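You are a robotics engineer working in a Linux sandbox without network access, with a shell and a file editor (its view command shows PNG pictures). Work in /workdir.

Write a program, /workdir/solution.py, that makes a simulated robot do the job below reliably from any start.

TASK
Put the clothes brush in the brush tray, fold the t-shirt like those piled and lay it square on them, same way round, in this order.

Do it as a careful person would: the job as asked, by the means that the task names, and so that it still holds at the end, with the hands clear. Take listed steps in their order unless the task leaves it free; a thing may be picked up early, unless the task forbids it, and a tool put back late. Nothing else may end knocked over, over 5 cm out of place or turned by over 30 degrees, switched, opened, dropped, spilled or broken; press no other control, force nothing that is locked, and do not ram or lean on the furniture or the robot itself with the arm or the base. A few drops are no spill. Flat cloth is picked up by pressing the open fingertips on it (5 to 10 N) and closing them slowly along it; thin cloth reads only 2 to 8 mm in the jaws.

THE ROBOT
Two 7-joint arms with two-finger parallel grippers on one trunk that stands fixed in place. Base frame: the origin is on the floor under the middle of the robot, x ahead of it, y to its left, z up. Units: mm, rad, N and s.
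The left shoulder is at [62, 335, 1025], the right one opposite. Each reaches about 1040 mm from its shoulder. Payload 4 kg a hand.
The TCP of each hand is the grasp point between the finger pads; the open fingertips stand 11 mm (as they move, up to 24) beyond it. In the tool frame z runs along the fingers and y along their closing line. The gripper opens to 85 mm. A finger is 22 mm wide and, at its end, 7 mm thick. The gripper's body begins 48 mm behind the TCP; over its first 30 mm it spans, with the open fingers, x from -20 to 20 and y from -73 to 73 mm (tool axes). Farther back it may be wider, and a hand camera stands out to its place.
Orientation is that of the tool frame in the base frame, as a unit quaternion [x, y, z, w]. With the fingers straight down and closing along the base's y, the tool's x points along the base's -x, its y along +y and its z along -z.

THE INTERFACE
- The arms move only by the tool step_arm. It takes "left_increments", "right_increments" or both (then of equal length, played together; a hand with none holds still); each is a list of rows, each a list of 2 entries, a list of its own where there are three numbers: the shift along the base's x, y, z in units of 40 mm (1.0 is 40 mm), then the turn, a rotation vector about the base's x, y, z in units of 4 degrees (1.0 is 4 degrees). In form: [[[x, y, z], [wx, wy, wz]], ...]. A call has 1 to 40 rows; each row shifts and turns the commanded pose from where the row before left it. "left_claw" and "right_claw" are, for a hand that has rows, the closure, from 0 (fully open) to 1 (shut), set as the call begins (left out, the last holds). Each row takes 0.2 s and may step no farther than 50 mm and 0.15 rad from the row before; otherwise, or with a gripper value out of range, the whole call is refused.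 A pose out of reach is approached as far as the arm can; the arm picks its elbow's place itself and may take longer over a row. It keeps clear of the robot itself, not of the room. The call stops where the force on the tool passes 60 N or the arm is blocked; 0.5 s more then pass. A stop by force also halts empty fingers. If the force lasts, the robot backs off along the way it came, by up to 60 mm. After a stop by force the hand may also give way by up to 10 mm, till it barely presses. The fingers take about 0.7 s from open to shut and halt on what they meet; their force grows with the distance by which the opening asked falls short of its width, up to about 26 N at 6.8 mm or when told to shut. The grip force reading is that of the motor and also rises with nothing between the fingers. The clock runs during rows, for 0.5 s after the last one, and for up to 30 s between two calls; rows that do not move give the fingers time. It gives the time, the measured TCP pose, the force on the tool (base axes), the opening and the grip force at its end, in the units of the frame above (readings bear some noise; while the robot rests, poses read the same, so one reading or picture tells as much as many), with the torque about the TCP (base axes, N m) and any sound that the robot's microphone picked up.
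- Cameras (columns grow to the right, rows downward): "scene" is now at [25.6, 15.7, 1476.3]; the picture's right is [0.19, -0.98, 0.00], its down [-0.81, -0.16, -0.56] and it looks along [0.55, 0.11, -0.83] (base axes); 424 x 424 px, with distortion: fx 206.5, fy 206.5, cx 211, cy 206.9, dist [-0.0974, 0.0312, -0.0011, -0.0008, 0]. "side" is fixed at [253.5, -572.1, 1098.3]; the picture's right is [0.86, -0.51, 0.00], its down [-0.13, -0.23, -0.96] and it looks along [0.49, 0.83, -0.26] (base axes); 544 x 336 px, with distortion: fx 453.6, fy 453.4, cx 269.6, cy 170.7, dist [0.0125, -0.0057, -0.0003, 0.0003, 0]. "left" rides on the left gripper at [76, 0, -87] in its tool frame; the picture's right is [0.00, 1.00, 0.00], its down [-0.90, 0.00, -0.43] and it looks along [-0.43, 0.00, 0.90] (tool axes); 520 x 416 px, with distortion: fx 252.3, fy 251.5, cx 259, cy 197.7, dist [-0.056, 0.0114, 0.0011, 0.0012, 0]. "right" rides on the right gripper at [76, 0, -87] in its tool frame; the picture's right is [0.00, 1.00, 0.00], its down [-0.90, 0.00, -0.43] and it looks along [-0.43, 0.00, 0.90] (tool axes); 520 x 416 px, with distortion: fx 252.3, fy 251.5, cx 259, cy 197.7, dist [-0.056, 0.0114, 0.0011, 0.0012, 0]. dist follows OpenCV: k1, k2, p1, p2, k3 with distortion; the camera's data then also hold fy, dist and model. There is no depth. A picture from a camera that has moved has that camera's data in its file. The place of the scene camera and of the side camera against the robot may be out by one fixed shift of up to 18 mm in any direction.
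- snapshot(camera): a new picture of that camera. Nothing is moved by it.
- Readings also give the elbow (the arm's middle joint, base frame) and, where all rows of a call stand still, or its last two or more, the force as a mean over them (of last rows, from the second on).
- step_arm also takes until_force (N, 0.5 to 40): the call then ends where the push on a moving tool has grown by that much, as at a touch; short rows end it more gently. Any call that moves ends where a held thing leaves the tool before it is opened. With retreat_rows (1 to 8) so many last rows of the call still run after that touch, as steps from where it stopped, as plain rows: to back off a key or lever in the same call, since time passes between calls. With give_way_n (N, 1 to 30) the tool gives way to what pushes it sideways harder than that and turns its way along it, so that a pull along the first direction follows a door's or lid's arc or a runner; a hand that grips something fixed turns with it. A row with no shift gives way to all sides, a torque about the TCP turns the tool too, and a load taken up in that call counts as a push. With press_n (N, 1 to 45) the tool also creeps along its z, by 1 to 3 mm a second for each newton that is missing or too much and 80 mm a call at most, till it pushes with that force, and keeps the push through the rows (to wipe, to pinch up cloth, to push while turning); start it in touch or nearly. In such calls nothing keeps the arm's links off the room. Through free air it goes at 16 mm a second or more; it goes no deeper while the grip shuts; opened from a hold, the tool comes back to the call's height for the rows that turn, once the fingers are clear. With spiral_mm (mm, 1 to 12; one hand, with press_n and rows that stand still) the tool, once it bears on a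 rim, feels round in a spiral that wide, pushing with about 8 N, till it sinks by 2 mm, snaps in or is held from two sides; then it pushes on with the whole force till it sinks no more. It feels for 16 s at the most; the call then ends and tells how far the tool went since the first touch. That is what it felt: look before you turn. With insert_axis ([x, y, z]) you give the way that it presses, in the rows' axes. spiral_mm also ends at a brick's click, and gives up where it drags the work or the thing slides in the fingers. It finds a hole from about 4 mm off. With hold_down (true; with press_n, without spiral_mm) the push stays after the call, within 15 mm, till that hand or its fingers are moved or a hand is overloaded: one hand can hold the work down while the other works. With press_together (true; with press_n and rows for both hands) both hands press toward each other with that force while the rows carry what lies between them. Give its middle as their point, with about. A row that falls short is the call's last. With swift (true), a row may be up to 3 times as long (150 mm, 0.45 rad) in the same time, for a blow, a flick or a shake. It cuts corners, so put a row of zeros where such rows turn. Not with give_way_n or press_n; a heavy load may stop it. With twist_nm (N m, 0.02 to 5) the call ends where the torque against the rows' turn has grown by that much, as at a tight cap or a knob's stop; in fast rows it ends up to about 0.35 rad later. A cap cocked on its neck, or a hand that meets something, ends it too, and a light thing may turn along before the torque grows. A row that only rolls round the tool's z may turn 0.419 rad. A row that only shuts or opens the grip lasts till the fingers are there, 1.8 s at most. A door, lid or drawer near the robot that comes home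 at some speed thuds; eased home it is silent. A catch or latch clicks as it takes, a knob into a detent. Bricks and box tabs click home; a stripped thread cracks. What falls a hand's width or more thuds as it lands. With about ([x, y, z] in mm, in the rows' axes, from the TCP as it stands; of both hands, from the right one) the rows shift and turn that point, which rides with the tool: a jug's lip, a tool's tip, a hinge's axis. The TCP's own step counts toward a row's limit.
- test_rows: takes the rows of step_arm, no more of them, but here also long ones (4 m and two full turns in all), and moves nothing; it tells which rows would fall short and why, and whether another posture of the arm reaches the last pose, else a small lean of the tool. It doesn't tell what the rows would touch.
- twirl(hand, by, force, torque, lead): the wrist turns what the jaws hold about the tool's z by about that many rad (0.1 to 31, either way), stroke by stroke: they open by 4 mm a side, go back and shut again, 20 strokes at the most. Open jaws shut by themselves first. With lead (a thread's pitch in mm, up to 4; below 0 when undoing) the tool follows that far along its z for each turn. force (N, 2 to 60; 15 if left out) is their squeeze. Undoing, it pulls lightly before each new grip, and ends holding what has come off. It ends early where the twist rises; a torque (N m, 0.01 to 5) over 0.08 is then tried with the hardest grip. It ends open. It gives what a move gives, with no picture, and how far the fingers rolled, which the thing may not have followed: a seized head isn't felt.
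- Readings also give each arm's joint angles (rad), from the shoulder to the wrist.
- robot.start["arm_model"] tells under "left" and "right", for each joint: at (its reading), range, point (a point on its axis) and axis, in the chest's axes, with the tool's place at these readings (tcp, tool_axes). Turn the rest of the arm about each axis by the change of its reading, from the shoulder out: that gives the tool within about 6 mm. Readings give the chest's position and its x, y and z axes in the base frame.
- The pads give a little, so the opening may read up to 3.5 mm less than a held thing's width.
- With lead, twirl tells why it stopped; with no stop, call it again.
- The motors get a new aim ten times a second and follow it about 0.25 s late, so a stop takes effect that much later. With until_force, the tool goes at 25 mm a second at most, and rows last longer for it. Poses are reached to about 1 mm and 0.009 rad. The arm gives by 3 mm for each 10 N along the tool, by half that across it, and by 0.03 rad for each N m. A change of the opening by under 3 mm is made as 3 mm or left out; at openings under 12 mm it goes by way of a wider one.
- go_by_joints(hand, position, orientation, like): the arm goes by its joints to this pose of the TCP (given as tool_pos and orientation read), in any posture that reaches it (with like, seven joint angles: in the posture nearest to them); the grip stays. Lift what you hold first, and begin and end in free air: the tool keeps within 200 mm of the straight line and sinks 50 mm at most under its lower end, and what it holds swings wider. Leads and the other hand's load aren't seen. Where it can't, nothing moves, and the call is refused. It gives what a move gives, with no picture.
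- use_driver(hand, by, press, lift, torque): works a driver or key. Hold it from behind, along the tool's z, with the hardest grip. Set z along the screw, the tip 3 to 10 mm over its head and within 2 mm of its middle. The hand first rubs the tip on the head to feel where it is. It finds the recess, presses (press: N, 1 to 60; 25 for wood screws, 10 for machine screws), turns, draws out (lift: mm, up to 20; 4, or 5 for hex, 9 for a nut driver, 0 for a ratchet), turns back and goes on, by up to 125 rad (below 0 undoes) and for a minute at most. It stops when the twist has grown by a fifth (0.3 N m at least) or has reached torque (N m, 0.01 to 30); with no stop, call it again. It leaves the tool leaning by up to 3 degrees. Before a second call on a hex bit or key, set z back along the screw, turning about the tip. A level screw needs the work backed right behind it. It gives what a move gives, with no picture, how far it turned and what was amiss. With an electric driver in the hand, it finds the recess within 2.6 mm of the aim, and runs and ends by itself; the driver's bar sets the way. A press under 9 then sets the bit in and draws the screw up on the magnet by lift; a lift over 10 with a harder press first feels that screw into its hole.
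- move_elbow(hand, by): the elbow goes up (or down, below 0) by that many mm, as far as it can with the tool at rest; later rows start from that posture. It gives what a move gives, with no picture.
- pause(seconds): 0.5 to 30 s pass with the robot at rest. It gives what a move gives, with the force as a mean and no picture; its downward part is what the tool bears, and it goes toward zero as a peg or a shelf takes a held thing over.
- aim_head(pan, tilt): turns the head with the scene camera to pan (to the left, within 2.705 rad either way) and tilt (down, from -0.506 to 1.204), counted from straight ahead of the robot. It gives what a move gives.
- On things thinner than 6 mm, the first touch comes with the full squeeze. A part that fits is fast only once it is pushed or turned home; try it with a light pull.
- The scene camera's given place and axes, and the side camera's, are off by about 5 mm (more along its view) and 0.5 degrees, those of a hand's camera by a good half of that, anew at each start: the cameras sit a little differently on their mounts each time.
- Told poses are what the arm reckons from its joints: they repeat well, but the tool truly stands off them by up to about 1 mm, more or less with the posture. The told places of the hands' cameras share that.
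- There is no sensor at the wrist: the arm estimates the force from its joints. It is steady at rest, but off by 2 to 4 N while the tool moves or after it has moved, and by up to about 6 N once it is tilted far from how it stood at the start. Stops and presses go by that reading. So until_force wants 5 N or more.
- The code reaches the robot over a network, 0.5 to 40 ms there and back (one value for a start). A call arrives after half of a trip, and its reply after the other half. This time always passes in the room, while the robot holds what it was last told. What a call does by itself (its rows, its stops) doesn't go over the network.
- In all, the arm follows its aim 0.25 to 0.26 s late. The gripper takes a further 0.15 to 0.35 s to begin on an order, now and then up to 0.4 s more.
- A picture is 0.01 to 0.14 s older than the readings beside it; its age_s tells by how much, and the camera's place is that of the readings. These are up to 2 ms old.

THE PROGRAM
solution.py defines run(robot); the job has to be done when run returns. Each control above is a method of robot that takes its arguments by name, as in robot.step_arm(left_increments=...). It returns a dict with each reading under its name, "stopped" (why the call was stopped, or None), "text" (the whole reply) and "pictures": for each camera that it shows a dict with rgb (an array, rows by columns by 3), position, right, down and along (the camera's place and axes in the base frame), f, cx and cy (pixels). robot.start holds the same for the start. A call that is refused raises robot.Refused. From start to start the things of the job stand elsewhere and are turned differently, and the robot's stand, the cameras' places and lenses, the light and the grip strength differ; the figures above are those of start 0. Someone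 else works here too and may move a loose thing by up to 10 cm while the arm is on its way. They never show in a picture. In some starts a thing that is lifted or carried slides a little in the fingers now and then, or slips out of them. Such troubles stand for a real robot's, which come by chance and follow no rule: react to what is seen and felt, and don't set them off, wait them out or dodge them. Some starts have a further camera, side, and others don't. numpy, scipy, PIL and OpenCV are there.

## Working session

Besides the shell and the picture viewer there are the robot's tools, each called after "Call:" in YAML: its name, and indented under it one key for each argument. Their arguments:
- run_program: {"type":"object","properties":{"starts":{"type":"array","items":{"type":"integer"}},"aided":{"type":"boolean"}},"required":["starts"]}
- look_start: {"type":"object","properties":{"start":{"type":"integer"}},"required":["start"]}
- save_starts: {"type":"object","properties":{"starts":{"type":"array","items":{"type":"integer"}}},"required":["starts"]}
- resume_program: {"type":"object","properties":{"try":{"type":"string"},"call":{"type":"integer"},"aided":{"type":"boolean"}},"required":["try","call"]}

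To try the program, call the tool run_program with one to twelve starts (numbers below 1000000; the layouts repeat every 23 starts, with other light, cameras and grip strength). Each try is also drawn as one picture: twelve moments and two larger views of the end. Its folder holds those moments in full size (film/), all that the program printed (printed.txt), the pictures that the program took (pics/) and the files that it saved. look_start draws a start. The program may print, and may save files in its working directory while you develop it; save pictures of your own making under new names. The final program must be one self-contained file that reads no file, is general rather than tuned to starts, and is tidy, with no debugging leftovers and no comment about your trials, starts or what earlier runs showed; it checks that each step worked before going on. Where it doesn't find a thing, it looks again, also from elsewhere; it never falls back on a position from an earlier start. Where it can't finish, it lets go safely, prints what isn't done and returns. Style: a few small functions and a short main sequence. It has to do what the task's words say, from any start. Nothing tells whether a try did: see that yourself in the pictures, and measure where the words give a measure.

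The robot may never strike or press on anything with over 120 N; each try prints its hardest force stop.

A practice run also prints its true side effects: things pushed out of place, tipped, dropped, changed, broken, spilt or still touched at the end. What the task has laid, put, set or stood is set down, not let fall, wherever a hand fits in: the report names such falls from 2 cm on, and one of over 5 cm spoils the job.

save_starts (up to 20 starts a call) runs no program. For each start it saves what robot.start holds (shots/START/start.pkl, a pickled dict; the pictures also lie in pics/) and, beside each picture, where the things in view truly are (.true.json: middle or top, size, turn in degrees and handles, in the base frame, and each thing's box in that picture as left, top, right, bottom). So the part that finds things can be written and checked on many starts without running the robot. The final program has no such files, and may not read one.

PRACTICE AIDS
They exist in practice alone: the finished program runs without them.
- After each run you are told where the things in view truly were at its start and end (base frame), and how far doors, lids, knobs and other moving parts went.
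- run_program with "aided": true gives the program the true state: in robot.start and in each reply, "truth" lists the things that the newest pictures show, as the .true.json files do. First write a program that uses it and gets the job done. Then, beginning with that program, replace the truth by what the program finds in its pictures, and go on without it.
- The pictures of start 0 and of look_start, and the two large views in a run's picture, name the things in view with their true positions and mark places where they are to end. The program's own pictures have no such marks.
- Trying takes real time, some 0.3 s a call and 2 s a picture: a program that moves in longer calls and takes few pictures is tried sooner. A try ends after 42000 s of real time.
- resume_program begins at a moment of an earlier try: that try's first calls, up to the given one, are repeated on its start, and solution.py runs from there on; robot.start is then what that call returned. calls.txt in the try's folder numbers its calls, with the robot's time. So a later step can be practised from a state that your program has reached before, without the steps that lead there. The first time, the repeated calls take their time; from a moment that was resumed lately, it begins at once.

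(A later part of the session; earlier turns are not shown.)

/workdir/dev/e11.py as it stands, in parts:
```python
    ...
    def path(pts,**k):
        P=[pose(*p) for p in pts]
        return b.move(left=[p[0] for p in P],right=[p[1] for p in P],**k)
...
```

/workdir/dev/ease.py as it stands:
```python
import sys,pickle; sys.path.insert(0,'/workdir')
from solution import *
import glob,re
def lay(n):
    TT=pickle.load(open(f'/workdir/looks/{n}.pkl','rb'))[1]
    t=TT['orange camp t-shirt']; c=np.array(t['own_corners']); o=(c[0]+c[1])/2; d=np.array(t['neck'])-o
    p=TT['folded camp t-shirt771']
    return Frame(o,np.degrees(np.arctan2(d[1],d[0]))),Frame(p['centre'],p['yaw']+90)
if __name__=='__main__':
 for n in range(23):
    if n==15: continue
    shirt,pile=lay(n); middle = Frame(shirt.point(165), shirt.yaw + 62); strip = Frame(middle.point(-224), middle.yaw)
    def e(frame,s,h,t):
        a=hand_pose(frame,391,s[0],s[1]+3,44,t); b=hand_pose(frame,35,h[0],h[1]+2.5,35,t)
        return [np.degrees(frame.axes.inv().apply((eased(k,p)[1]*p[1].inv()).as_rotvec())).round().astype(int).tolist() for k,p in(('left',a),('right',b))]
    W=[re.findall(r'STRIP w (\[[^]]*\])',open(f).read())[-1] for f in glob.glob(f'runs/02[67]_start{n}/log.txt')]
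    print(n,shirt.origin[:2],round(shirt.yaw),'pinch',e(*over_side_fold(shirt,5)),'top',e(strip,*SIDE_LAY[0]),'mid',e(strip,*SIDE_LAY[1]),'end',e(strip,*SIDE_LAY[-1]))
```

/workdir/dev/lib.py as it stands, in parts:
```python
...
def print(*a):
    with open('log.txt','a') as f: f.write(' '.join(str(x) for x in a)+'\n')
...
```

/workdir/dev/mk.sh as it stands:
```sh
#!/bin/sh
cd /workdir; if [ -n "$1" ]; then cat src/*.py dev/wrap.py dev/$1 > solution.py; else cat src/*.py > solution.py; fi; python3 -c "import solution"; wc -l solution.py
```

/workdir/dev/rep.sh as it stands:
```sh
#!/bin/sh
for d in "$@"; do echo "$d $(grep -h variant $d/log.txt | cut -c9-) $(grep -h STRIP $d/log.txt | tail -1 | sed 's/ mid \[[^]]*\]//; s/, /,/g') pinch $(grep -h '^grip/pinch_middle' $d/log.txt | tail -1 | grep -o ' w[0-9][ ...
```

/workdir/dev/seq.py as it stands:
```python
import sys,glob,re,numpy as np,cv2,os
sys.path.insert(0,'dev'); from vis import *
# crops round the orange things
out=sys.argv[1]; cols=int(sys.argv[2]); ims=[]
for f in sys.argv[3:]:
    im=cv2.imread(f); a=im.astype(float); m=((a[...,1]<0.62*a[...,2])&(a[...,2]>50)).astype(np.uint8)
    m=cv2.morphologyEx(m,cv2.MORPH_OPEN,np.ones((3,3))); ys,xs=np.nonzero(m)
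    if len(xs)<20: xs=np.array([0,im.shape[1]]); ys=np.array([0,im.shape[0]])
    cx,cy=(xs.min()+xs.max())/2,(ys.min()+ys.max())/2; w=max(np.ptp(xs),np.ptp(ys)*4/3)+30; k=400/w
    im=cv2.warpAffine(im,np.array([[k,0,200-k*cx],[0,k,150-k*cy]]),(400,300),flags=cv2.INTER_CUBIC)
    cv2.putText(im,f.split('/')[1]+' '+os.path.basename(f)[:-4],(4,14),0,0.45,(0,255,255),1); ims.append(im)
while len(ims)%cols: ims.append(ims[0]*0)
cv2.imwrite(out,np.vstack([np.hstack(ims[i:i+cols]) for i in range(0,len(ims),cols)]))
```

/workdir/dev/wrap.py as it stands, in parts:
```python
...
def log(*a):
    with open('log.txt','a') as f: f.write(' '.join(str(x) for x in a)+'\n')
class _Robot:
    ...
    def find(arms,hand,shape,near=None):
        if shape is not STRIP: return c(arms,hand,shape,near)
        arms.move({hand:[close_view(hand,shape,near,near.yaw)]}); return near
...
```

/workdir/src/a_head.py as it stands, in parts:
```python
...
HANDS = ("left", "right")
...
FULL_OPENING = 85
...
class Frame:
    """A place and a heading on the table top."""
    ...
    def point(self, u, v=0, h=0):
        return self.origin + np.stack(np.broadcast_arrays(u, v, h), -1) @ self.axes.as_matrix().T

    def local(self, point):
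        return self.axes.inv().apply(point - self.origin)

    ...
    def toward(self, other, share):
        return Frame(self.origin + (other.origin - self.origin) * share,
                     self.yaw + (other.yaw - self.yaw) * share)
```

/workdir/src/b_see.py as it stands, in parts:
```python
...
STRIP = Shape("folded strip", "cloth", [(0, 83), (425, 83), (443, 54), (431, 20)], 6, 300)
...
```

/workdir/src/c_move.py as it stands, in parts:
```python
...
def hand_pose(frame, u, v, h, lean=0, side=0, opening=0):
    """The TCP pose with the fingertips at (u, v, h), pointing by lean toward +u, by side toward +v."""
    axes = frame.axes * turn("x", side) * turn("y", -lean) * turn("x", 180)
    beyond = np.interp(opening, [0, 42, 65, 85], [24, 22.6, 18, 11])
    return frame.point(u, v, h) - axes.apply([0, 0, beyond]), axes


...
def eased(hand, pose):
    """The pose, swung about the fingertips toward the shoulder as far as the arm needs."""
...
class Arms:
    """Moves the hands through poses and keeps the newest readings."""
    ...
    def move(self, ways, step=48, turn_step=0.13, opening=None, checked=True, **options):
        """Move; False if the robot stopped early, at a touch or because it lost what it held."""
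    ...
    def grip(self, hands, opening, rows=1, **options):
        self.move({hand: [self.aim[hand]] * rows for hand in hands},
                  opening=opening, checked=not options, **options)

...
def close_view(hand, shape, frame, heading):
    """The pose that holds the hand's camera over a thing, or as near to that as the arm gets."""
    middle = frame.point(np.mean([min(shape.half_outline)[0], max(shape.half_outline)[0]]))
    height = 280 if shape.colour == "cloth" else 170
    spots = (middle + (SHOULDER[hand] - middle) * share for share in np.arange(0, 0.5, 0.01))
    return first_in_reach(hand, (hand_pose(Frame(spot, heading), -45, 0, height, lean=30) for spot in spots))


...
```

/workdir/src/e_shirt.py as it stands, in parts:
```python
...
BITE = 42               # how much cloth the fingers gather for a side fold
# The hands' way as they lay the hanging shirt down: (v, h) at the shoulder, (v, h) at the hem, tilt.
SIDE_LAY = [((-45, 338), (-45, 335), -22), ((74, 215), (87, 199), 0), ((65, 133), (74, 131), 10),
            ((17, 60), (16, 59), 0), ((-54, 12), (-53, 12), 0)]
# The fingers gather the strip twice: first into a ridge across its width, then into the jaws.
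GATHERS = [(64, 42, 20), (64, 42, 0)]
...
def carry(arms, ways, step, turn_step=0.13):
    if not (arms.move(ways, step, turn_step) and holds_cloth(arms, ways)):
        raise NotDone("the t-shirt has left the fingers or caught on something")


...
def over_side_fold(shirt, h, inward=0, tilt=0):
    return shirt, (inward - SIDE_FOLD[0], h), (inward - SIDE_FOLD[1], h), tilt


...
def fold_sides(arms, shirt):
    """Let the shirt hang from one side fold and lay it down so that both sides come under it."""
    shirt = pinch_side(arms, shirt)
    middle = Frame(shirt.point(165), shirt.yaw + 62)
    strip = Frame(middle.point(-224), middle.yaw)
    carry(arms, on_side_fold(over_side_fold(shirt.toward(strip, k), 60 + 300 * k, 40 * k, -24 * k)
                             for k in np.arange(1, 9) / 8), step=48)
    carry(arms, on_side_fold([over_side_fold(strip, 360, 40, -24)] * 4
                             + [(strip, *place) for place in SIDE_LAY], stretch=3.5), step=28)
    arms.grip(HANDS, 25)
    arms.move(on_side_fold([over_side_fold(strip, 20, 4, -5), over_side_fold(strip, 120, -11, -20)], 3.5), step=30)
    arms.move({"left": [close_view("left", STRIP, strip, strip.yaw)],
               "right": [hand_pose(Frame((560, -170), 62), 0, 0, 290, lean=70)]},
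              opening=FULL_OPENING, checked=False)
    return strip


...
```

Call:
run_program:
  starts: [34,37,42,65,11,14,57,60,8,31,19,54]
  aided: true

```text
start 34: the program ran to its end; ended at 96 s after 62 calls; force stops 0; side effects: none; picture: runs/036_start34/film.png
truly, at the start (base frame, mm): clothes brush middle [670.0, -102.0, 754.0], turned -3.0 degrees; brush tray top [715.0, -234.0, 744.0], turned -19.0 degrees; orange camp t-shirt middle [751.0, 144.0, 742.0], its own corners (two of the hem, then the upper outer ends) [[501.0, 282.0, 742.0], [540.0, -49.0, 742.0], [895.0, -94.0, 743.0], [835.0, 408.0, 743.0]], the middle of its top edge [952.0, 167.0, 742.0], 100% lying open; brush tray middle [715.0, -234.0, 754.0], turned -19.0 degrees
truly, at the end (base frame, mm): clothes brush middle [716.0, -234.0, 758.0], turned -19.0 degrees; brush tray top [715.0, -234.0, 744.0], turned -19.0 degrees; orange camp t-shirt middle [676.0, 147.0, 747.0], its own corners (two of the hem, then the upper outer ends) [[598.0, -65.0, 742.0], [613.0, -71.0, 742.0], [657.0, 275.0, 745.0], [749.0, 212.0, 741.0]], the middle of its top edge [742.0, 334.0, 742.0], 50% lying open; brush tray middle [715.0, -234.0, 754.0], turned -19.0 degrees
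Not done: stop

start 37: the program ran to its end; ended at 98 s after 60 calls; force stops 0; side effects: none; picture: runs/036_start37/film.png
truly, at the start (base frame, mm): clothes brush middle [688.0, -88.0, 754.0], turned 13.0 degrees; brush tray top [720.0, -232.0, 744.0], turned -34.0 degrees; orange camp t-shirt middle [760.0, 140.0, 742.0], its own corners (two of the hem, then the upper outer ends) [[531.0, 310.0, 742.0], [526.0, -23.0, 742.0], [871.0, -114.0, 743.0], [879.0, 391.0, 743.0]], the middle of its top edge [963.0, 137.0, 742.0], 100% lying open; brush tray middle [720.0, -232.0, 754.0], turned -34.0 degrees
truly, at the end (base frame, mm): clothes brush middle [722.0, -233.0, 758.0], turned -33.0 degrees; brush tray top [720.0, -232.0, 744.0], turned -34.0 degrees; orange camp t-shirt middle [686.0, 154.0, 748.0], its own corners (two of the hem, then the upper outer ends) [[557.0, -32.0, 742.0], [591.0, -56.0, 742.0], [713.0, 272.0, 745.0], [777.0, 227.0, 741.0]], the middle of its top edge [789.0, 319.0, 742.0], 51% lying open; brush tray middle [720.0, -232.0, 754.0], turned -34.0 degrees
Not done: stop

start 42: the program ran to its end; ended at 103 s after 62 calls; force stops 0; side effects: none; picture: runs/036_start42/film.png
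truly, at the start (base frame, mm): clothes brush middle [664.0, -68.0, 754.0], turned 7.0 degrees; brush tray top [720.0, -276.0, 744.0], turned -30.0 degrees; orange camp t-shirt middle [744.0, 150.0, 742.0], its own corners (two of the hem, then the upper outer ends) [[491.0, 281.0, 742.0], [539.0, -48.0, 742.0], [894.0, -84.0, 743.0], [822.0, 416.0, 743.0]], the middle of its top edge [945.0, 179.0, 742.0], 100% lying open; brush tray middle [720.0, -276.0, 754.0], turned -30.0 degrees
truly, at the end (base frame, mm): clothes brush middle [721.0, -276.0, 758.0], turned -31.0 degrees; brush tray top [720.0, -276.0, 744.0], turned -30.0 degrees; orange camp t-shirt middle [675.0, 153.0, 748.0], its own corners (two of the hem, then the upper outer ends) [[578.0, -53.0, 742.0], [610.0, -67.0, 742.0], [693.0, 264.0, 745.0], [766.0, 234.0, 741.0]], the middle of its top edge [751.0, 335.0, 746.0], 50% lying open; brush tray middle [720.0, -276.0, 754.0], turned -30.0 degrees
Not done: stop

start 65: the program ran to its end; ended at 104 s after 62 calls; force stops 0; side effects: none; picture: runs/036_start65/film.png
truly, at the start (base frame, mm): clothes brush middle [664.0, -68.0, 754.0], turned 7.0 degrees; brush tray top [720.0, -276.0, 744.0], turned -30.0 degrees; orange camp t-shirt middle [744.0, 150.0, 742.0], its own corners (two of the hem, then the upper outer ends) [[491.0, 281.0, 742.0], [539.0, -48.0, 742.0], [894.0, -84.0, 743.0], [822.0, 416.0, 743.0]], the middle of its top edge [945.0, 179.0, 742.0], 100% lying open; brush tray middle [720.0, -276.0, 754.0], turned -30.0 degrees
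truly, at the end (base frame, mm): clothes brush middle [719.0, -275.0, 758.0], turned -30.0 degrees; brush tray top [720.0, -276.0, 744.0], turned -30.0 degrees; orange camp t-shirt middle [674.0, 150.0, 748.0], its own corners (two of the hem, then the upper outer ends) [[585.0, -61.0, 742.0], [611.0, -69.0, 742.0], [683.0, 264.0, 745.0], [738.0, 219.0, 741.0]], the middle of its top edge [723.0, 342.0, 743.0], 49% lying open; brush tray middle [720.0, -276.0, 754.0], turned -30.0 degrees
Not done: stop

start 11: the program ran to its end; ended at 106 s after 72 calls; force stops 0; side effects: none; picture: runs/036_start11/film.png
truly, at the start (base frame, mm): clothes brush middle [670.0, -102.0, 754.0], turned -3.0 degrees; brush tray top [715.0, -234.0, 744.0], turned -19.0 degrees; orange camp t-shirt middle [751.0, 144.0, 742.0], its own corners (two of the hem, then the upper outer ends) [[501.0, 282.0, 742.0], [540.0, -49.0, 742.0], [895.0, -94.0, 743.0], [835.0, 408.0, 743.0]], the middle of its top edge [952.0, 167.0, 742.0], 100% lying open; brush tray middle [715.0, -234.0, 754.0], turned -19.0 degrees; folded camp t-shirt middle [630.0, 507.0, 771.0], turned -103.0 degrees; folded camp t-shirt middle [626.0, 501.0, 750.0], turned -105.0 degrees
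truly, at the end (base frame, mm): clothes brush middle [717.0, -234.0, 758.0], turned -19.0 degrees; brush tray top [715.0, -234.0, 744.0], turned -19.0 degrees; orange camp t-shirt middle [678.0, 148.0, 748.0], its own corners (two of the hem, then the upper outer ends) [[575.0, -58.0, 742.0], [612.0, -69.0, 742.0], [691.0, 266.0, 745.0], [760.0, 223.0, 741.0]], the middle of its top edge [751.0, 331.0, 742.0], 51% lying open; brush tray middle [715.0, -234.0, 754.0], turned -19.0 degrees
Not done: stop

start 14: the program ran to its end; ended at 109 s after 62 calls; force stops 0; side effects: none; picture: runs/036_start14/film.png
truly, at the start (base frame, mm): clothes brush middle [688.0, -88.0, 754.0], turned 13.0 degrees; brush tray top [720.0, -232.0, 744.0], turned -34.0 degrees; orange camp t-shirt middle [760.0, 140.0, 742.0], its own corners (two of the hem, then the upper outer ends) [[531.0, 310.0, 742.0], [526.0, -23.0, 742.0], [871.0, -114.0, 743.0], [879.0, 391.0, 743.0]], the middle of its top edge [963.0, 137.0, 742.0], 100% lying open; brush tray middle [720.0, -232.0, 754.0], turned -34.0 degrees; folded camp t-shirt middle [658.0, 522.0, 771.0], turned -86.0 degrees; folded camp t-shirt middle [660.0, 517.0, 750.0], turned -88.0 degrees
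truly, at the end (base frame, mm): clothes brush middle [722.0, -233.0, 758.0], turned -33.0 degrees; brush tray top [720.0, -232.0, 744.0], turned -34.0 degrees; orange camp t-shirt middle [696.0, 169.0, 752.0], its own corners (two of the hem, then the upper outer ends) [[642.0, -21.0, 742.0], [590.0, -24.0, 744.0], [730.0, 263.0, 751.0], [762.0, 237.0, 741.0]], the middle of its top edge [794.0, 327.0, 742.0], 48% lying open; brush tray middle [720.0, -232.0, 754.0], turned -34.0 degrees
Not done: stop

start 57: the program ran to its end; ended at 114 s after 74 calls; force stops 0; side effects: none; picture: runs/036_start57/film.png
truly, at the start (base frame, mm): clothes brush middle [670.0, -102.0, 754.0], turned -3.0 degrees; brush tray top [715.0, -234.0, 744.0], turned -19.0 degrees; orange camp t-shirt middle [751.0, 144.0, 742.0], its own corners (two of the hem, then the upper outer ends) [[501.0, 282.0, 742.0], [540.0, -49.0, 742.0], [895.0, -93.0, 743.0], [835.0, 408.0, 743.0]], the middle of its top edge [952.0, 168.0, 742.0], 100% lying open; brush tray middle [715.0, -234.0, 754.0], turned -19.0 degrees
truly, at the end (base frame, mm): clothes brush middle [718.0, -229.0, 758.0], turned -19.0 degrees; brush tray top [716.0, -232.0, 744.0], turned -19.0 degrees; orange camp t-shirt middle [673.0, 151.0, 747.0], its own corners (two of the hem, then the upper outer ends) [[565.0, -51.0, 742.0], [607.0, -66.0, 742.0], [663.0, 278.0, 749.0], [742.0, 227.0, 741.0]], the middle of its top edge [748.0, 332.0, 742.0], 51% lying open; brush tray middle [716.0, -232.0, 754.0], turned -19.0 degrees
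Not done: stop

start 60: the program ran to its end; ended at 103 s after 62 calls; force stops 0; side effects: none; picture: runs/036_start60/film.png
truly, at the start (base frame, mm): clothes brush middle [688.0, -88.0, 754.0], turned 13.0 degrees; brush tray top [720.0, -232.0, 744.0], turned -34.0 degrees; orange camp t-shirt middle [760.0, 140.0, 742.0], its own corners (two of the hem, then the upper outer ends) [[531.0, 310.0, 742.0], [526.0, -23.0, 742.0], [871.0, -114.0, 743.0], [879.0, 391.0, 743.0]], the middle of its top edge [963.0, 137.0, 742.0], 100% lying open; brush tray middle [720.0, -232.0, 754.0], turned -34.0 degrees
truly, at the end (base frame, mm): clothes brush middle [721.0, -233.0, 758.0], turned -34.0 degrees; brush tray top [720.0, -232.0, 744.0], turned -34.0 degrees; orange camp t-shirt middle [690.0, 153.0, 748.0], its own corners (two of the hem, then the upper outer ends) [[562.0, -38.0, 742.0], [588.0, -51.0, 742.0], [724.0, 267.0, 745.0], [781.0, 217.0, 741.0]], the middle of its top edge [787.0, 324.0, 742.0], 50% lying open; brush tray middle [720.0, -232.0, 754.0], turned -34.0 degrees
Not done: stop

start 8: the program ran to its end; ended at 97 s after 62 calls; force stops 0; side effects: none; picture: runs/036_start8/film.png
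truly, at the start (base frame, mm): clothes brush middle [602.0, -40.0, 754.0], turned 12.0 degrees; brush tray top [659.0, -199.0, 744.0], turned -20.0 degrees; orange camp t-shirt middle [733.0, 205.0, 742.0], its own corners (two of the hem, then the upper outer ends) [[489.0, 352.0, 742.0], [516.0, 20.0, 742.0], [869.0, -37.0, 743.0], [827.0, 466.0, 743.0]], the middle of its top edge [935.0, 222.0, 742.0], 100% lying open; brush tray middle [659.0, -199.0, 754.0], turned -20.0 degrees
truly, at the end (base frame, mm): clothes brush middle [662.0, -200.0, 758.0], turned -20.0 degrees; brush tray top [659.0, -199.0, 744.0], turned -20.0 degrees; orange camp t-shirt middle [666.0, 198.0, 750.0], its own corners (two of the hem, then the upper outer ends) [[520.0, 19.0, 742.0], [603.0, -18.0, 742.0], [693.0, 308.0, 745.0], [723.0, 248.0, 741.0]], the middle of its top edge [721.0, 388.0, 751.0], 45% lying open; brush tray middle [659.0, -199.0, 754.0], turned -20.0 degrees
Not done: stop

start 31: the program ran to its end; ended at 100 s after 62 calls; force stops 0; side effects: none; picture: runs/036_start31/film.png
truly, at the start (base frame, mm): clothes brush middle [602.0, -40.0, 754.0], turned 12.0 degrees; brush tray top [659.0, -199.0, 744.0], turned -20.0 degrees; orange camp t-shirt middle [733.0, 205.0, 742.0], its own corners (two of the hem, then the upper outer ends) [[489.0, 352.0, 742.0], [516.0, 20.0, 742.0], [869.0, -37.0, 743.0], [827.0, 466.0, 743.0]], the middle of its top edge [935.0, 222.0, 742.0], 100% lying open; brush tray middle [659.0, -199.0, 754.0], turned -20.0 degrees
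truly, at the end (base frame, mm): clothes brush middle [661.0, -199.0, 758.0], turned -19.0 degrees; brush tray top [659.0, -199.0, 744.0], turned -20.0 degrees; orange camp t-shirt middle [658.0, 207.0, 750.0], its own corners (two of the hem, then the upper outer ends) [[510.0, 27.0, 742.0], [583.0, -6.0, 741.0], [666.0, 333.0, 748.0], [712.0, 277.0, 741.0]], the middle of its top edge [717.0, 394.0, 747.0], 47% lying open; brush tray middle [659.0, -199.0, 754.0], turned -20.0 degrees
Not done: stop

start 19: the program ran to its end; ended at 101 s after 62 calls; force stops 0; side effects: none; picture: runs/036_start19/film.png
truly, at the start (base frame, mm): clothes brush middle [664.0, -68.0, 754.0], turned 7.0 degrees; brush tray top [720.0, -276.0, 744.0], turned -30.0 degrees; orange camp t-shirt middle [744.0, 150.0, 742.0], its own corners (two of the hem, then the upper outer ends) [[491.0, 281.0, 742.0], [539.0, -48.0, 742.0], [894.0, -84.0, 743.0], [822.0, 416.0, 743.0]], the middle of its top edge [945.0, 179.0, 742.0], 100% lying open; brush tray middle [720.0, -276.0, 754.0], turned -30.0 degrees
truly, at the end (base frame, mm): clothes brush middle [721.0, -276.0, 758.0], turned -30.0 degrees; brush tray top [720.0, -276.0, 744.0], turned -30.0 degrees; orange camp t-shirt middle [673.0, 145.0, 748.0], its own corners (two of the hem, then the upper outer ends) [[607.0, -68.0, 742.0], [625.0, -81.0, 742.0], [652.0, 261.0, 746.0], [754.0, 229.0, 741.0]], the middle of its top edge [734.0, 333.0, 742.0], 50% lying open; brush tray middle [720.0, -276.0, 754.0], turned -30.0 degrees
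Not done: stop

start 54: the program ran to its end; ended at 100 s after 62 calls; force stops 0; side effects: none; picture: runs/036_start54/film.png
truly, at the start (base frame, mm): clothes brush middle [602.0, -40.0, 754.0], turned 12.0 degrees; brush tray top [659.0, -199.0, 744.0], turned -20.0 degrees; orange camp t-shirt middle [733.0, 205.0, 742.0], its own corners (two of the hem, then the upper outer ends) [[489.0, 352.0, 742.0], [516.0, 20.0, 742.0], [869.0, -37.0, 743.0], [827.0, 466.0, 743.0]], the middle of its top edge [935.0, 222.0, 742.0], 100% lying open; brush tray middle [659.0, -199.0, 754.0], turned -20.0 degrees
truly, at the end (base frame, mm): clothes brush middle [661.0, -200.0, 758.0], turned -20.0 degrees; brush tray top [659.0, -199.0, 744.0], turned -20.0 degrees; orange camp t-shirt middle [661.0, 214.0, 748.0], its own corners (two of the hem, then the upper outer ends) [[582.0, 9.0, 742.0], [585.0, -6.0, 745.0], [653.0, 330.0, 751.0], [756.0, 287.0, 741.0]], the middle of its top edge [739.0, 396.0, 742.0], 50% lying open; brush tray middle [659.0, -199.0, 754.0], turned -20.0 degrees
Not done: stop
```

```bash
cd /workdir; R=$(ls runs | tail -1 | cut -c1-3); for n in 34 37 42 65 11 14 57 60 8 31 19 54; do d=runs/${R}_start$n; echo -n $n; grep -h -E '  T (top)|STRIP' $d/log.txt | sed 's/, /,/g; s/ mid \[[^]]*\]//'; done
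```

```text
34  T top [[-6,-54,132],[0,-68,309],[350,-72,215],[339,-23,37],[429,-54,286],[229,-48,252]]
  STRIP w [163,164,166,167,170,169,171] u 0 479 logo 0.3 flaps [[5,-2,2],[5,-19,2],[345,58,5],[317,-50,1],[429,-1,2]] 762.0
37  T top [[2,-42,132],[2,-62,306],[354,-76,218],[346,-25,48],[432,-64,296],[234,-49,259]]
  STRIP w [178,174,177,180,179,175,173] u -2 479 logo -7.4 flaps [[6,22,2],[2,-20,2],[348,33,5],[339,-45,1],[426,-11,2]] 767.0
42  T top [[-1,-46,133],[2,-62,308],[349,-83,219],[344,-24,47],[433,-50,295],[232,-48,258]]
  STRIP w [175,172,172,172,170,169,173] u -5 479 logo -6.8 flaps [[2,14,2],[1,-21,2],[339,20,5],[338,-59,1],[426,-9,6]] 769.0
65  T top [[-1,-24,126],[3,-71,307],[346,-88,223],[337,1,42],[429,-51,279],[232,-47,251]]
  STRIP w [172,172,173,172,167,164,159] u -2 479 logo 4.4 flaps [[1,5,2],[3,-22,2],[340,27,5],[317,-40,1],[427,17,3]] 768.0
11  T top [[-5,-44,141],[5,-60,309],[353,-69,220],[338,-36,47],[431,-62,294],[231,-50,261]]
  STRIP w [177,175,175,172,169,169,170] u 0 479 logo -4.7 flaps [[3,16,2],[7,-22,2],[347,30,5],[333,-50,1],[430,-1,2]] 766.0
14  T top [[62,-96,134],[22,-64,293],[350,-89,221],[351,4,51],[431,-58,291],[246,-46,237]]
  STRIP w [127,146,157,169,175,178,180] u 4 479 logo -2.2 flaps [[47,-40,2],[20,5,4],[339,16,11],[331,-24,1],[426,-10,2]] 778.0
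57  T top [[-3,-40,137],[2,-65,308],[352,-69,215],[338,-5,49],[430,-56,288],[232,-45,256]]
  STRIP w [175,174,177,179,178,179,175] u -1 479 logo -6.3 flaps [[4,21,2],[6,-23,2],[346,57,9],[329,-36,1],[428,-1,2]] 764.0
60  T top [[-1,-46,131],[5,-63,304],[353,-77,217],[342,-35,44],[431,-58,290],[232,-51,256]]
  STRIP w [169,168,166,165,165,166,168] u 0 479 logo -0.8 flaps [[2,10,2],[4,-19,2],[347,25,5],[333,-50,1],[429,-1,2]] 766.0
8  T top [[-5,-10,134],[-2,-60,321],[345,-78,221],[327,-13,46],[422,-63,280],[227,-48,255]]
  STRIP w [181,171,155,156,158,150,139] u -2 441 logo 4.9 flaps [[7,63,2],[5,-28,2],[341,16,5],[297,-35,1],[425,22,11]] 769.0
31  T top [[-6,-16,133],[1,-66,310],[353,-80,216],[325,-22,40],[421,-55,275],[228,-50,250]]
  STRIP w [173,161,158,159,162,157,143] u 4 431 logo -1.1 flaps [[5,63,2],[3,-17,1],[347,39,8],[314,-25,1],[424,16,7]] 769.0
19  T top [[2,-53,127],[1,-66,315],[348,-68,218],[345,-10,46],[431,-57,292],[233,-47,255]]
  STRIP w [157,160,164,169,170,170,170] u 1 479 logo -2.1 flaps [[9,-1,2],[2,-22,2],[336,55,6],[336,-52,1],[429,-2,2]] 765.0
54  T top [[5,-63,120],[2,-64,311],[350,-79,217],[350,-33,37],[431,-58,290],[233,-50,249]]
  STRIP w [157,161,164,170,169,171,170] u 0 441 logo 3.1 flaps [[12,-10,2],[-1,-19,5],[335,53,11],[336,-59,1],[430,0,2]] 767.0
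```

```bash
cd /workdir; cat > dev/x3.py <<'E'
def tr(tag,F):
    t=_G['cloth']; log('  T',tag,F.local(np.array(t['own_corners']+[t['neck'],t['centre']])).round().astype(int).tolist())
def on_side_fold(places, stretch=0,fl=0,fr=0):
    ways = {hand: [] for hand in HANDS}
    for frame, shoulder, hem, tilt in places:
        ways["left"].append(eased("left", hand_pose(frame, 403 + stretch, shoulder[0], shoulder[1] + 3, 44+fl, tilt)))
        ways["right"].append(eased("right", hand_pose(frame, 25 - stretch, hem[0], hem[1] + 2.5, 35-fr, tilt)))
    return ways
def run(robot):
    r=_Robot(robot); arms=Arms(r); shirt=Frame((515,116.5),8)
    middle = Frame(shirt.point(165), shirt.yaw + 62)
    strip = Frame(middle.point(-224), middle.yaw)
    carry(arms, on_side_fold(over_side_fold(shirt.toward(strip, k), 60 + 300 * k, 40 * k, -24 * k) for k in np.arange(1,9) / 8), step=48); arms.robot.snapshot(camera='side'); tr('top',strip)
    for a in ((0,8,0),(0,16,0),(0,24,0),(3,24,12),(3,10,0),(3,0,0),(8,0,0)):
        carry(arms,on_side_fold([over_side_fold(strip,360,40,-24)]*4,*a),48)
        arms.robot.snapshot(camera='side'); tr(a,strip)
E
dev/mk.sh x3.py
```

```text
606 solution.py
```

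Call:
resume_program:
  try: "034_start65"
  call: 52
  aided: true

```text
start 65: the program ran to its end; ended at 101 s after 16 calls; force stops 0; side effects: camp tee is still touched; picture: runs/037_start65/film.png
truly, at the start (base frame, mm): clothes brush middle [664.0, -68.0, 754.0], turned 7.0 degrees; brush tray top [720.0, -276.0, 744.0], turned -30.0 degrees; orange camp t-shirt middle [744.0, 150.0, 742.0], its own corners (two of the hem, then the upper outer ends) [[491.0, 281.0, 742.0], [539.0, -48.0, 742.0], [894.0, -84.0, 743.0], [822.0, 416.0, 743.0]], the middle of its top edge [945.0, 179.0, 742.0], 100% lying open; brush tray middle [720.0, -276.0, 754.0], turned -30.0 degrees
truly, at the end (base frame, mm): clothes brush middle [720.0, -276.0, 758.0], turned -31.0 degrees; brush tray top [720.0, -276.0, 744.0], turned -30.0 degrees; orange camp t-shirt middle [727.0, 125.0, 995.0], its own corners (two of the hem, then the upper outer ends) [[612.0, -79.0, 874.0], [660.0, -92.0, 1046.0], [788.0, 226.0, 961.0], [734.0, 225.0, 782.0]], the middle of its top edge [804.0, 309.0, 1016.0], 16% lying open; brush tray middle [720.0, -276.0, 754.0], turned -30.0 degrees; folded camp t-shirt middle [682.0, 546.0, 771.0], turned -58.0 degrees
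```

```bash
cd /workdir; d=runs/$(ls runs | tail -1); grep '  T' $d/log.txt; python3 dev/seq.py pics/s.png 4 $d/pics/*_side.png; grep -E 'brush' runs/036_start{11,57}/log.txt | grep -v 'see' | cut -c10-190
```

```text
  T top [[-6, -16, 132], [0, -61, 308], [348, -66, 216], [323, -7, 42], [424, -53, 276], [227, -47, 252]]
  T (0, 8, 0) [[-5, -20, 130], [0, -61, 307], [348, -70, 217], [329, -26, 38], [424, -56, 277], [228, -51, 252]]
  T (0, 16, 0) [[-5, -20, 130], [1, -62, 307], [349, -70, 217], [330, -26, 37], [423, -54, 278], [228, -51, 251]]
  T (0, 24, 0) [[-5, -21, 130], [2, -61, 306], [350, -74, 219], [332, -26, 36], [423, -52, 280], [229, -51, 252]]
  T (3, 24, 12) [[-6, -14, 135], [1, -61, 307], [347, -76, 222], [328, -27, 38], [423, -54, 279], [228, -50, 254]]
  T (3, 10, 0) [[-5, -19, 130], [1, -62, 307], [348, -70, 219], [329, -24, 39], [425, -56, 278], [228, -51, 253]]
  T (3, 0, 0) [[-4, -18, 130], [1, -63, 307], [347, -73, 218], [327, -23, 41], [425, -59, 276], [228, -50, 253]]
  T (8, 0, 0) [[-4, -12, 134], [0, -62, 306], [343, -73, 221], [323, -23, 42], [426, -60, 276], [227, -51, 255]]
start11/log.txt:pick_brush/stow_brush t=30.8 wall=47  | r [662.7, -101.9, 852.8] F[-0.1, -0.2, 0.2] w85.0 g0.1 q[0.6, 0.8, 0.3, 1.3, -0.1, 0.8, -0.4]
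start11/log.txt:snap right picture pick_brush stow_brush
start11/log.txt:pick_brush/stow_brush t=32.1 wall=50  | r [662.4, -101.1, 818.0] F[1.1, 0.3, -1.0] w62.0 g0.1 q[0.6, 0.9, 0.3, 1.3, -0.1, 0.7, -0.4]
start11/log.txt:pick_brush/stow_brush t=34.4 wall=53  | r [661.9, -101.7, 774.2] F[0.5, 1.0, -0.6] w62.0 g0.1 q[0.6, 0.9, 0.2, 1.4, -0.1, 0.6, -0.4]
start11/log.txt:grip/pick_brush t=36.2 wall=56  | r [661.9, -101.8, 774.2] F[0.2, 0.9, 0.1] w40.2 g20.2 q[0.6, 0.9, 0.2, 1.4, -0.1, 0.6, -0.4]
start11/log.txt:rise/set_brush_down t=37.3 wall=58 stopped in row 2 (right hand): the held thing left the tool; the commanded pose is now the | r [661.8, -101.9, 816.0] F[-0.3, 0.7,
start11/log.txt:grip/stow_brush t=38.6 wall=59  | r [661.7, -102.0, 816.1] F[-0.4, 0.8, -1.7] w50.3 g0.1 q[0.6, 0.9, 0.2, 1.4, -0.1, 0.7, -0.4]
start11/log.txt:rise/stow_brush t=39.7 wall=60  | r [661.6, -102.0, 896.4] F[1.3, 0.0, -1.8] w50.3 g0.0 q[0.6, 0.8, 0.3, 1.3, -0.1, 0.9, -0.4]
start11/log.txt:pick_brush/stow_brush t=44.1 wall=67  | r [663.1, -101.7, 852.8] F[-0.3, 0.3, -1.0] w85.0 g0.1 q[0.5, 0.8, 0.2, 1.3, -0.1, 0.8, -0.4]
start11/log.txt:snap right picture pick_brush stow_brush
start11/log.txt:pick_brush/stow_brush t=45.4 wall=70  | r [663.1, -101.6, 818.3] F[-0.3, 0.9, -1.2] w62.4 g0.0 q[0.5, 0.9, 0.2, 1.4, -0.1, 0.7, -0.4]
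start11/log.txt:pick_brush/stow_brush t=47.7 wall=72  | r [662.9, -101.4, 774.2] F[1.0, 1.9, 0.2] w62.4 g0.1 q[0.5, 0.9, 0.2, 1.4, -0.1, 0.6, -0.4]
start11/log.txt:grip/pick_brush t=49.5 wall=75  | r [663.0, -101.5, 774.3] F[0.7, 1.4, 0.2] w40.2 g20.8 q[0.5, 0.9, 0.2, 1.4, -0.1, 0.6, -0.4]
start11/log.txt:rise/set_brush_down t=50.4 wall=77  | r [662.4, -101.6, 815.7] F[-1.1, 1.7, -2.3] w40.2 g20.9 q[0.5, 0.9, 0.2, 1.4, -0.1, 0.7, -0.4]
start11/log.txt:set_brush_down/stow_brush t=51.9 wall=82  | r [709.6, -231.6, 816.0] F[0.3, 0.5, -0.3] w40.2 g20.5 q[0.3, 0.9, 0.3, 1.3, -0.1, 0.8, -0.4]
start11/log.txt:set_brush_down/stow_brush t=54.4 wall=88 stopped in row 9 (right hand): the force on the tool changed by as much as was asked; the  | r [709.8, -231.9, 781.0] F[-1.3
start11/log.txt:grip/stow_brush t=55.5 wall=90  | r [709.7, -231.9, 781.0] F[-0.5, 1.7, -0.3] w50.3 g0.1 q[0.3, 0.9, 0.3, 1.3, -0.1, 0.7, -0.4]
start11/log.txt:rise/stow_brush t=56.8 wall=92  | r [709.3, -232.4, 861.3] F[2.1, 1.3, -0.6] w50.3 g0.1 q[0.4, 0.8, 0.3, 1.2, -0.1, 0.9, -0.5]
start11/log.txt:stow_brush t=64.5 wall=106  | r [529.0, -199.6, 1130.6] F[-0.7, 1.8, -1.2] w85.0 g0.0 q[0.8, 0.1, 0.4, 1.7, 0.2, 0.9, -0.4]
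start57/log.txt:pick_brush/stow_brush t=33.2 wall=53  | r [664.4, -101.2, 853.2] F[-0.1, -0.9, 0.4] w85.0 g0.1 q[0.6, 0.8, 0.3, 1.3, -0.2, 0.8, -0.4]
start57/log.txt:snap right picture pick_brush stow_brush
start57/log.txt:pick_brush/stow_brush t=34.5 wall=56  | r [663.5, -101.6, 818.5] F[-1.8, 0.4, 2.0] w62.3 g0.0 q[0.6, 0.9, 0.3, 1.3, -0.2, 0.7, -0.3]
start57/log.txt:pick_brush/stow_brush t=36.7 wall=59  | r [663.4, -101.1, 773.9] F[-0.2, 0.4, -0.9] w61.9 g0.1 q[0.6, 0.9, 0.3, 1.4, -0.2, 0.6, -0.3]
start57/log.txt:grip/pick_brush t=38.0 wall=61  | r [663.4, -101.0, 774.3] F[0.5, 0.6, -1.0] w39.9 g40.2 q[0.6, 0.9, 0.3, 1.4, -0.2, 0.6, -0.3]
start57/log.txt:rise/set_brush_down t=39.2 wall=63 stopped in row 2 (right hand): the held thing left the tool; the commanded pose is now the | r [663.6, -101.1, 816.1] F[0.2, -0.9,
start57/log.txt:grip/stow_brush t=40.5 wall=65  | r [663.6, -101.1, 816.3] F[0.3, -0.9, -1.2] w49.7 g0.0 q[0.6, 0.9, 0.3, 1.3, -0.2, 0.7, -0.3]
start57/log.txt:rise/stow_brush t=41.6 wall=66  | r [663.8, -101.3, 896.5] F[0.2, 0.8, 0.0] w49.7 g0.1 q[0.6, 0.8, 0.4, 1.3, -0.2, 0.9, -0.3]
start57/log.txt:pick_brush/stow_brush t=45.2 wall=73  | r [666.3, -100.4, 852.2] F[-1.2, 0.3, 0.0] w85.0 g0.1 q[0.6, 0.8, 0.4, 1.3, -0.2, 0.8, -0.4]
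start57/log.txt:snap right picture pick_brush stow_brush
start57/log.txt:pick_brush/stow_brush t=46.5 wall=75  | r [666.6, -101.1, 817.3] F[-0.1, -0.9, -0.7] w62.3 g0.1 q[0.6, 0.9, 0.3, 1.3, -0.2, 0.7, -0.4]
start57/log.txt:pick_brush/stow_brush t=48.7 wall=79  | r [666.0, -101.0, 773.3] F[1.0, -0.2, 0.9] w62.3 g0.0 q[0.6, 0.9, 0.3, 1.3, -0.2, 0.7, -0.4]
start57/log.txt:grip/pick_brush t=50.5 wall=82  | r [665.7, -101.1, 773.4] F[0.9, -0.2, 1.0] w40.2 g40.3 q[0.6, 0.9, 0.3, 1.3, -0.2, 0.7, -0.4]
start57/log.txt:rise/set_brush_down t=51.5 wall=84  | r [666.7, -101.7, 815.3] F[-0.5, -0.2, -2.0] w40.2 g40.2 q[0.6, 0.9, 0.4, 1.3, -0.2, 0.8, -0.4]
start57/log.txt:set_brush_down/stow_brush t=53.7 wall=89  | r [711.0, -228.6, 817.1] F[0.0, -0.5, -2.1] w40.2 g40.2 q[0.4, 0.9, 0.4, 1.3, -0.2, 0.8, -0.4]
start57/log.txt:set_brush_down/stow_brush t=56.3 wall=94 stopped in row 9 (right hand): the force on the tool changed by as much as was asked; the  | r [711.5, -228.3, 777.1] F[0.1,
start57/log.txt:grip/stow_brush t=58.2 wall=97  | r [711.2, -229.6, 777.0] F[1.1, -1.2, 1.0] w50.0 g0.1 q[0.4, 1.0, 0.4, 1.3, -0.3, 0.7, -0.4]
start57/log.txt:rise/stow_brush t=59.3 wall=99  | r [710.2, -230.0, 856.9] F[0.0, 0.0, -0.8] w50.0 g0.0 q[0.4, 0.9, 0.4, 1.2, -0.2, 0.9, -0.4]
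start57/log.txt:stow_brush t=66.8 wall=114  | r [528.1, -199.8, 1130.6] F[0.7, 0.3, -2.1] w85.0 g0.0 q[0.9, 0.1, 0.6, 1.7, 0.2, 0.9, -0.4]
```

View /workdir/pics/s.png

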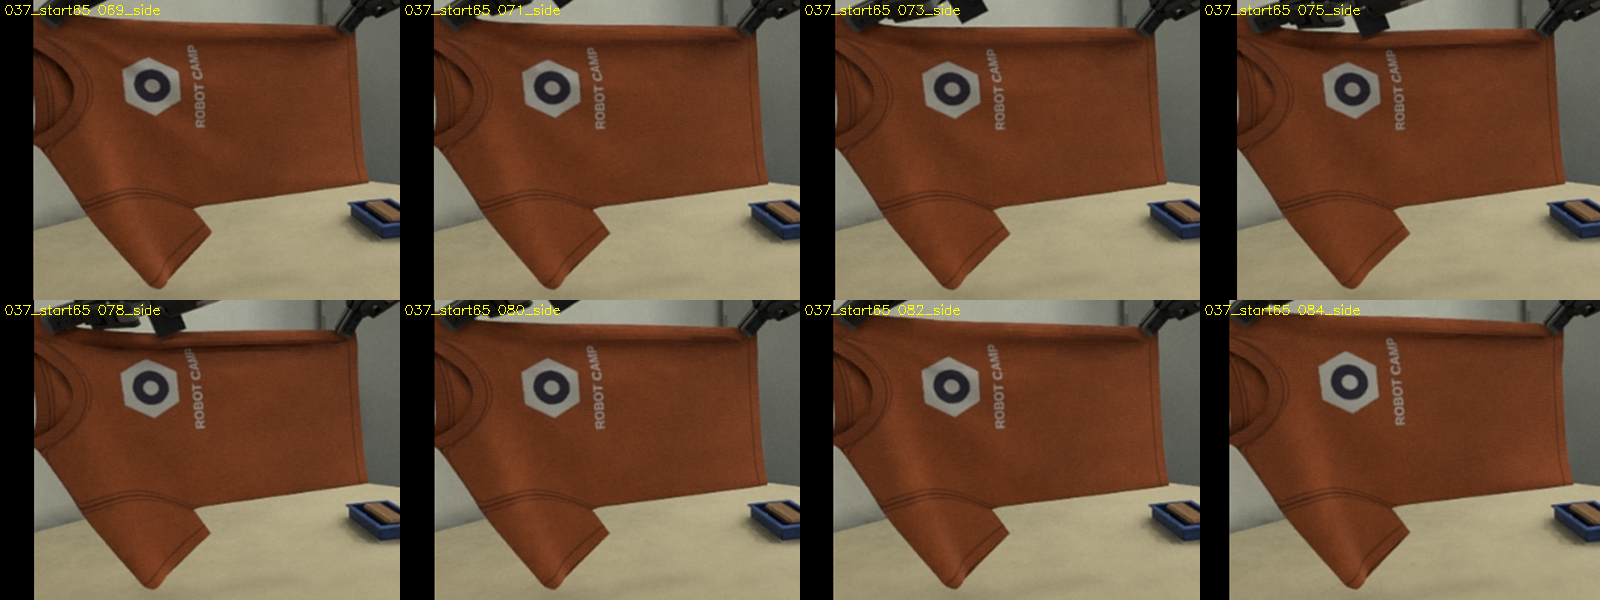

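```bash
cd /workdir; cat > dev/x3.py <<'E'
def tr(tag,F):
    t=_G['cloth']; log('  T',tag,F.local(np.array(t['own_corners']+[t['neck'],t['centre']])).round().astype(int).tolist())
def run(robot):
    r=_Robot(robot); arms=Arms(r); shirt=Frame((515,116.5),8)
    middle = Frame(shirt.point(115), shirt.yaw + 62)
    strip = Frame(middle.point(-224), middle.yaw)
    carry(arms, on_side_fold(over_side_fold(shirt.toward(strip, k), 60 + 300 * k, -40 * k, -24 * k) for k in np.arange(1,9) / 8), step=48); arms.robot.snapshot(camera='side'); tr('top',strip)
    L=[((-125,338),(-125,335),-22),((-40,245),(-45,240),-12),((150,160),(134,160),10),((90,165),(90,160),10),((60,133),(65,128),10),((17, 60), (16, 59), 0), ((-54, 12), (-53, 12), 0)]
    for part in (L[:2],L[2:3],L[3:5],L[5:]):
        carry(arms, on_side_fold([(strip, *place) for place in part], stretch=2), step=28); arms.robot.snapshot(camera='side'); tr('lay',strip)
    arms.grip(HANDS, 25)
    arms.move(on_side_fold([over_side_fold(strip, 20, 4, -5), over_side_fold(strip, 120, -11, -20)],2), step=30)
    arms.move({"left": [close_view("left", STRIP, strip, strip.yaw)],
               "right": [hand_pose(Frame((560, -170), 62), 0, 0, 290, lean=70)]},
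              opening=FULL_OPENING, checked=False)
    find(arms,'left',STRIP,strip)
E
dev/mk.sh x3.py
```

```text
606 solution.py
```

Call:
resume_program:
  try: "034_start65"
  call: 52
  aided: true

```text
start 65: the program ran to its end; ended at 105 s after 15 calls; force stops 0; side effects: none; picture: runs/038_start65/film.png
truly, at the start (base frame, mm): clothes brush middle [664.0, -68.0, 754.0], turned 7.0 degrees; brush tray top [720.0, -276.0, 744.0], turned -30.0 degrees; orange camp t-shirt middle [744.0, 150.0, 742.0], its own corners (two of the hem, then the upper outer ends) [[491.0, 281.0, 742.0], [539.0, -48.0, 742.0], [894.0, -84.0, 743.0], [822.0, 416.0, 743.0]], the middle of its top edge [945.0, 179.0, 742.0], 100% lying open; brush tray middle [720.0, -276.0, 754.0], turned -30.0 degrees
truly, at the end (base frame, mm): clothes brush middle [720.0, -276.0, 758.0], turned -31.0 degrees; brush tray top [720.0, -276.0, 744.0], turned -30.0 degrees; orange camp t-shirt middle [620.0, 138.0, 747.0], its own corners (two of the hem, then the upper outer ends) [[524.0, -73.0, 742.0], [564.0, -80.0, 741.0], [600.0, 268.0, 751.0], [721.0, 217.0, 741.0]], the middle of its top edge [676.0, 327.0, 742.0], 51% lying open; brush tray middle [720.0, -276.0, 754.0], turned -30.0 degrees
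```

```bash
cd /workdir; d=runs/$(ls runs | tail -1); grep -E '  T|STRIP|SHORT' $d/log.txt; python3 dev/seq.py pics/s.png 3 $d/pics/*_side.png $d/pics/*_left.png
```

```text
  T top [[-6, -95, 132], [-1, -141, 307], [347, -152, 217], [325, -95, 41], [424, -133, 276], [227, -129, 252]]
  T lay [[-2, -9, 11], [1, -58, 183], [347, -76, 103], [305, -91, 1], [425, -54, 162], [228, -49, 138]]
  T lay [[-4, 43, 2], [1, 116, 101], [346, 113, 18], [338, -40, 2], [427, 141, 77], [228, 113, 71]]
  T lay [[-3, 45, 2], [1, 56, 68], [346, 87, 10], [338, -40, 2], [427, 69, 50], [229, 67, 51]]
  T lay [[-3, 29, 2], [-1, -13, 1], [343, 74, 11], [339, -56, 1], [425, 24, 2], [228, 12, 8]]
  STRIP w [169, 174, 175, 174, 173, 174, 171] mid [-0.5, 2.0, 0.5, -1.0, -0.5, -2.0, -2.5] u -1 441 logo 0.2 flaps [[1, 20, 2], [7, -20, 1], [348, 56, 11], [338, -75, 1], [428, 3, 2]] 762.0
```

View /workdir/pics/s.png

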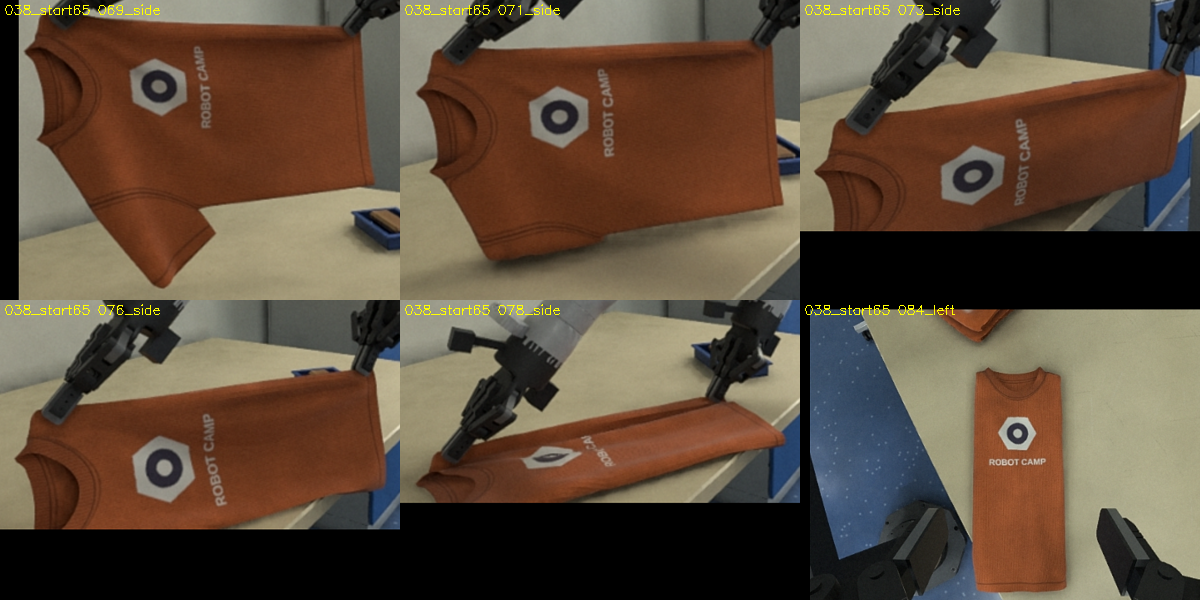

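```bash
cd /workdir; dev/mk.sh >/dev/null; cat > dev/ease2.py <<'E'
import sys; sys.path.insert(0,'dev')
from ease import *
for n in (0,2,3,7,10,11,14,16,18,19,21,22):
    shirt,pile=lay(n); middle = Frame(shirt.point(180), shirt.yaw + 62); strip = Frame(middle.point(-224), middle.yaw)
    def e(frame,s,h,t):
        a=hand_pose(frame,403,s[0],s[1]+3,44,t); b=hand_pose(frame,25,h[0],h[1]+2.5,35,t)
        return [int(np.degrees((eased(k,p)[1]*p[1].inv()).magnitude())) for k,p in(('left',a),('right',b))]
    L=[((-125,338),(-125,335),-22),((-40,245),(-45,240),-12),((150,160),(134,160),10),((90,165),(90,160),10),((-54, 12), (-53, 12), 0)]
    print(n,[e(*over_side_fold(shirt.toward(strip, k), 60 + 285 * k, -40 * k, -24 * k)) for k in (.25,.5,.75,1)],[e(strip,*p) for p in L], strip.point(403,-125)[:2].round())
E
python3 dev/ease2.py | sed 's/, /,/g'
```

```text
0 [[0,0],[0,0],[0,0],[0,0]] [[0,0],[0,0],[0,0],[0,0],[0,0]] [821. 421.]
2 [[0,0],[0,0],[0,0],[0,0]] [[1,0],[0,0],[0,0],[0,0],[0,0]] [889. 365.]
3 [[1,0],[4,0],[5,0],[5,0]] [[6,0],[0,0],[0,0],[0,0],[0,0]] [881. 316.]
7 [[0,0],[2,0],[4,0],[4,0]] [[4,0],[0,0],[0,0],[0,0],[0,0]] [900. 317.]
10 [[0,0],[0,0],[0,0],[0,0]] [[0,0],[0,0],[0,0],[0,0],[0,0]] [856. 471.]
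11 [[2,0],[5,0],[6,0],[6,0]] [[7,0],[0,0],[0,0],[0,0],[1,0]] [881. 259.]
14 [[2,0],[5,0],[6,0],[6,0]] [[7,0],[0,0],[0,0],[0,0],[1,0]] [904. 237.]
16 [[0,0],[3,0],[4,0],[5,0]] [[5,0],[0,0],[0,0],[0,0],[0,0]] [894. 285.]
18 [[0,0],[4,0],[5,0],[5,0]] [[5,0],[0,0],[0,0],[0,0],[0,0]] [910. 302.]
19 [[1,0],[4,0],[5,0],[5,0]] [[6,0],[0,0],[0,0],[0,0],[0,0]] [871. 269.]
21 [[0,0],[3,0],[4,0],[5,0]] [[5,0],[0,0],[0,0],[0,0],[0,0]] [870. 295.]
22 [[0,0],[0,0],[0,0],[0,0]] [[0,0],[0,0],[0,0],[0,0],[0,0]] [834. 433.]
```

```bash
cd /workdir; python3 - <<'E'
p='src/e_shirt.py'; s=open(p).read()
a=s.index("# The hands' way as they lay"); b=s.index('# The fingers gather')
s=s[:a]+'''# The hands' way as they trail the hanging shirt's left side over the table and then lay its front
# back over that: (v, h) at the shoulder, (v, h) at the hem, tilt.
SIDE_LAY = [((-125, 338), (-125, 335), -22), ((-40, 245), (-45, 240), -12), ((150, 160), (134, 160), 10),
            ((90, 165), (90, 160), 10), ((60, 133), (65, 128), 10), ((17, 60), (16, 59), 0),
            ((-54, 12), (-53, 12), 0)]
'''+s[b:]
s=s.replace('shirt.point(165)','shirt.point(180)').replace('60 + 300 * k, 40 * k,','60 + 285 * k, -40 * k,')
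s=s.replace('''    carry(arms, on_side_fold([over_side_fold(strip, 360, 40, -24)] * 4
                             + [(strip, *place) for place in SIDE_LAY], stretch=3.5), step=28)
''','''    carry(arms, on_side_fold([(strip, *place) for place in SIDE_LAY], stretch=2), step=28)
''').replace('-20)], 3.5)','-20)], 2)')
open(p,'w').write(s)
E
cat > dev/v1.py <<'E'
def variant(n):
    log('variant',n,'-')
E
dev/mk.sh v1.py; cat > dev/all.sh <<'E'
#!/bin/sh
cd /workdir; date; R=$(ls runs | tail -1 | cut -c1-3); D=$(for n in "$@"; do echo runs/${R}_start$n; done); dev/rep.sh $D | sed 's/see pile \([0-9.]*\).*/\1/; s/^runs.//; s/ *truth own_corners,/   /'; python3 dev/fin4.py pics/f.png 6 1 $D
E
chmod +x dev/all.sh
```

```text
593 solution.py
```

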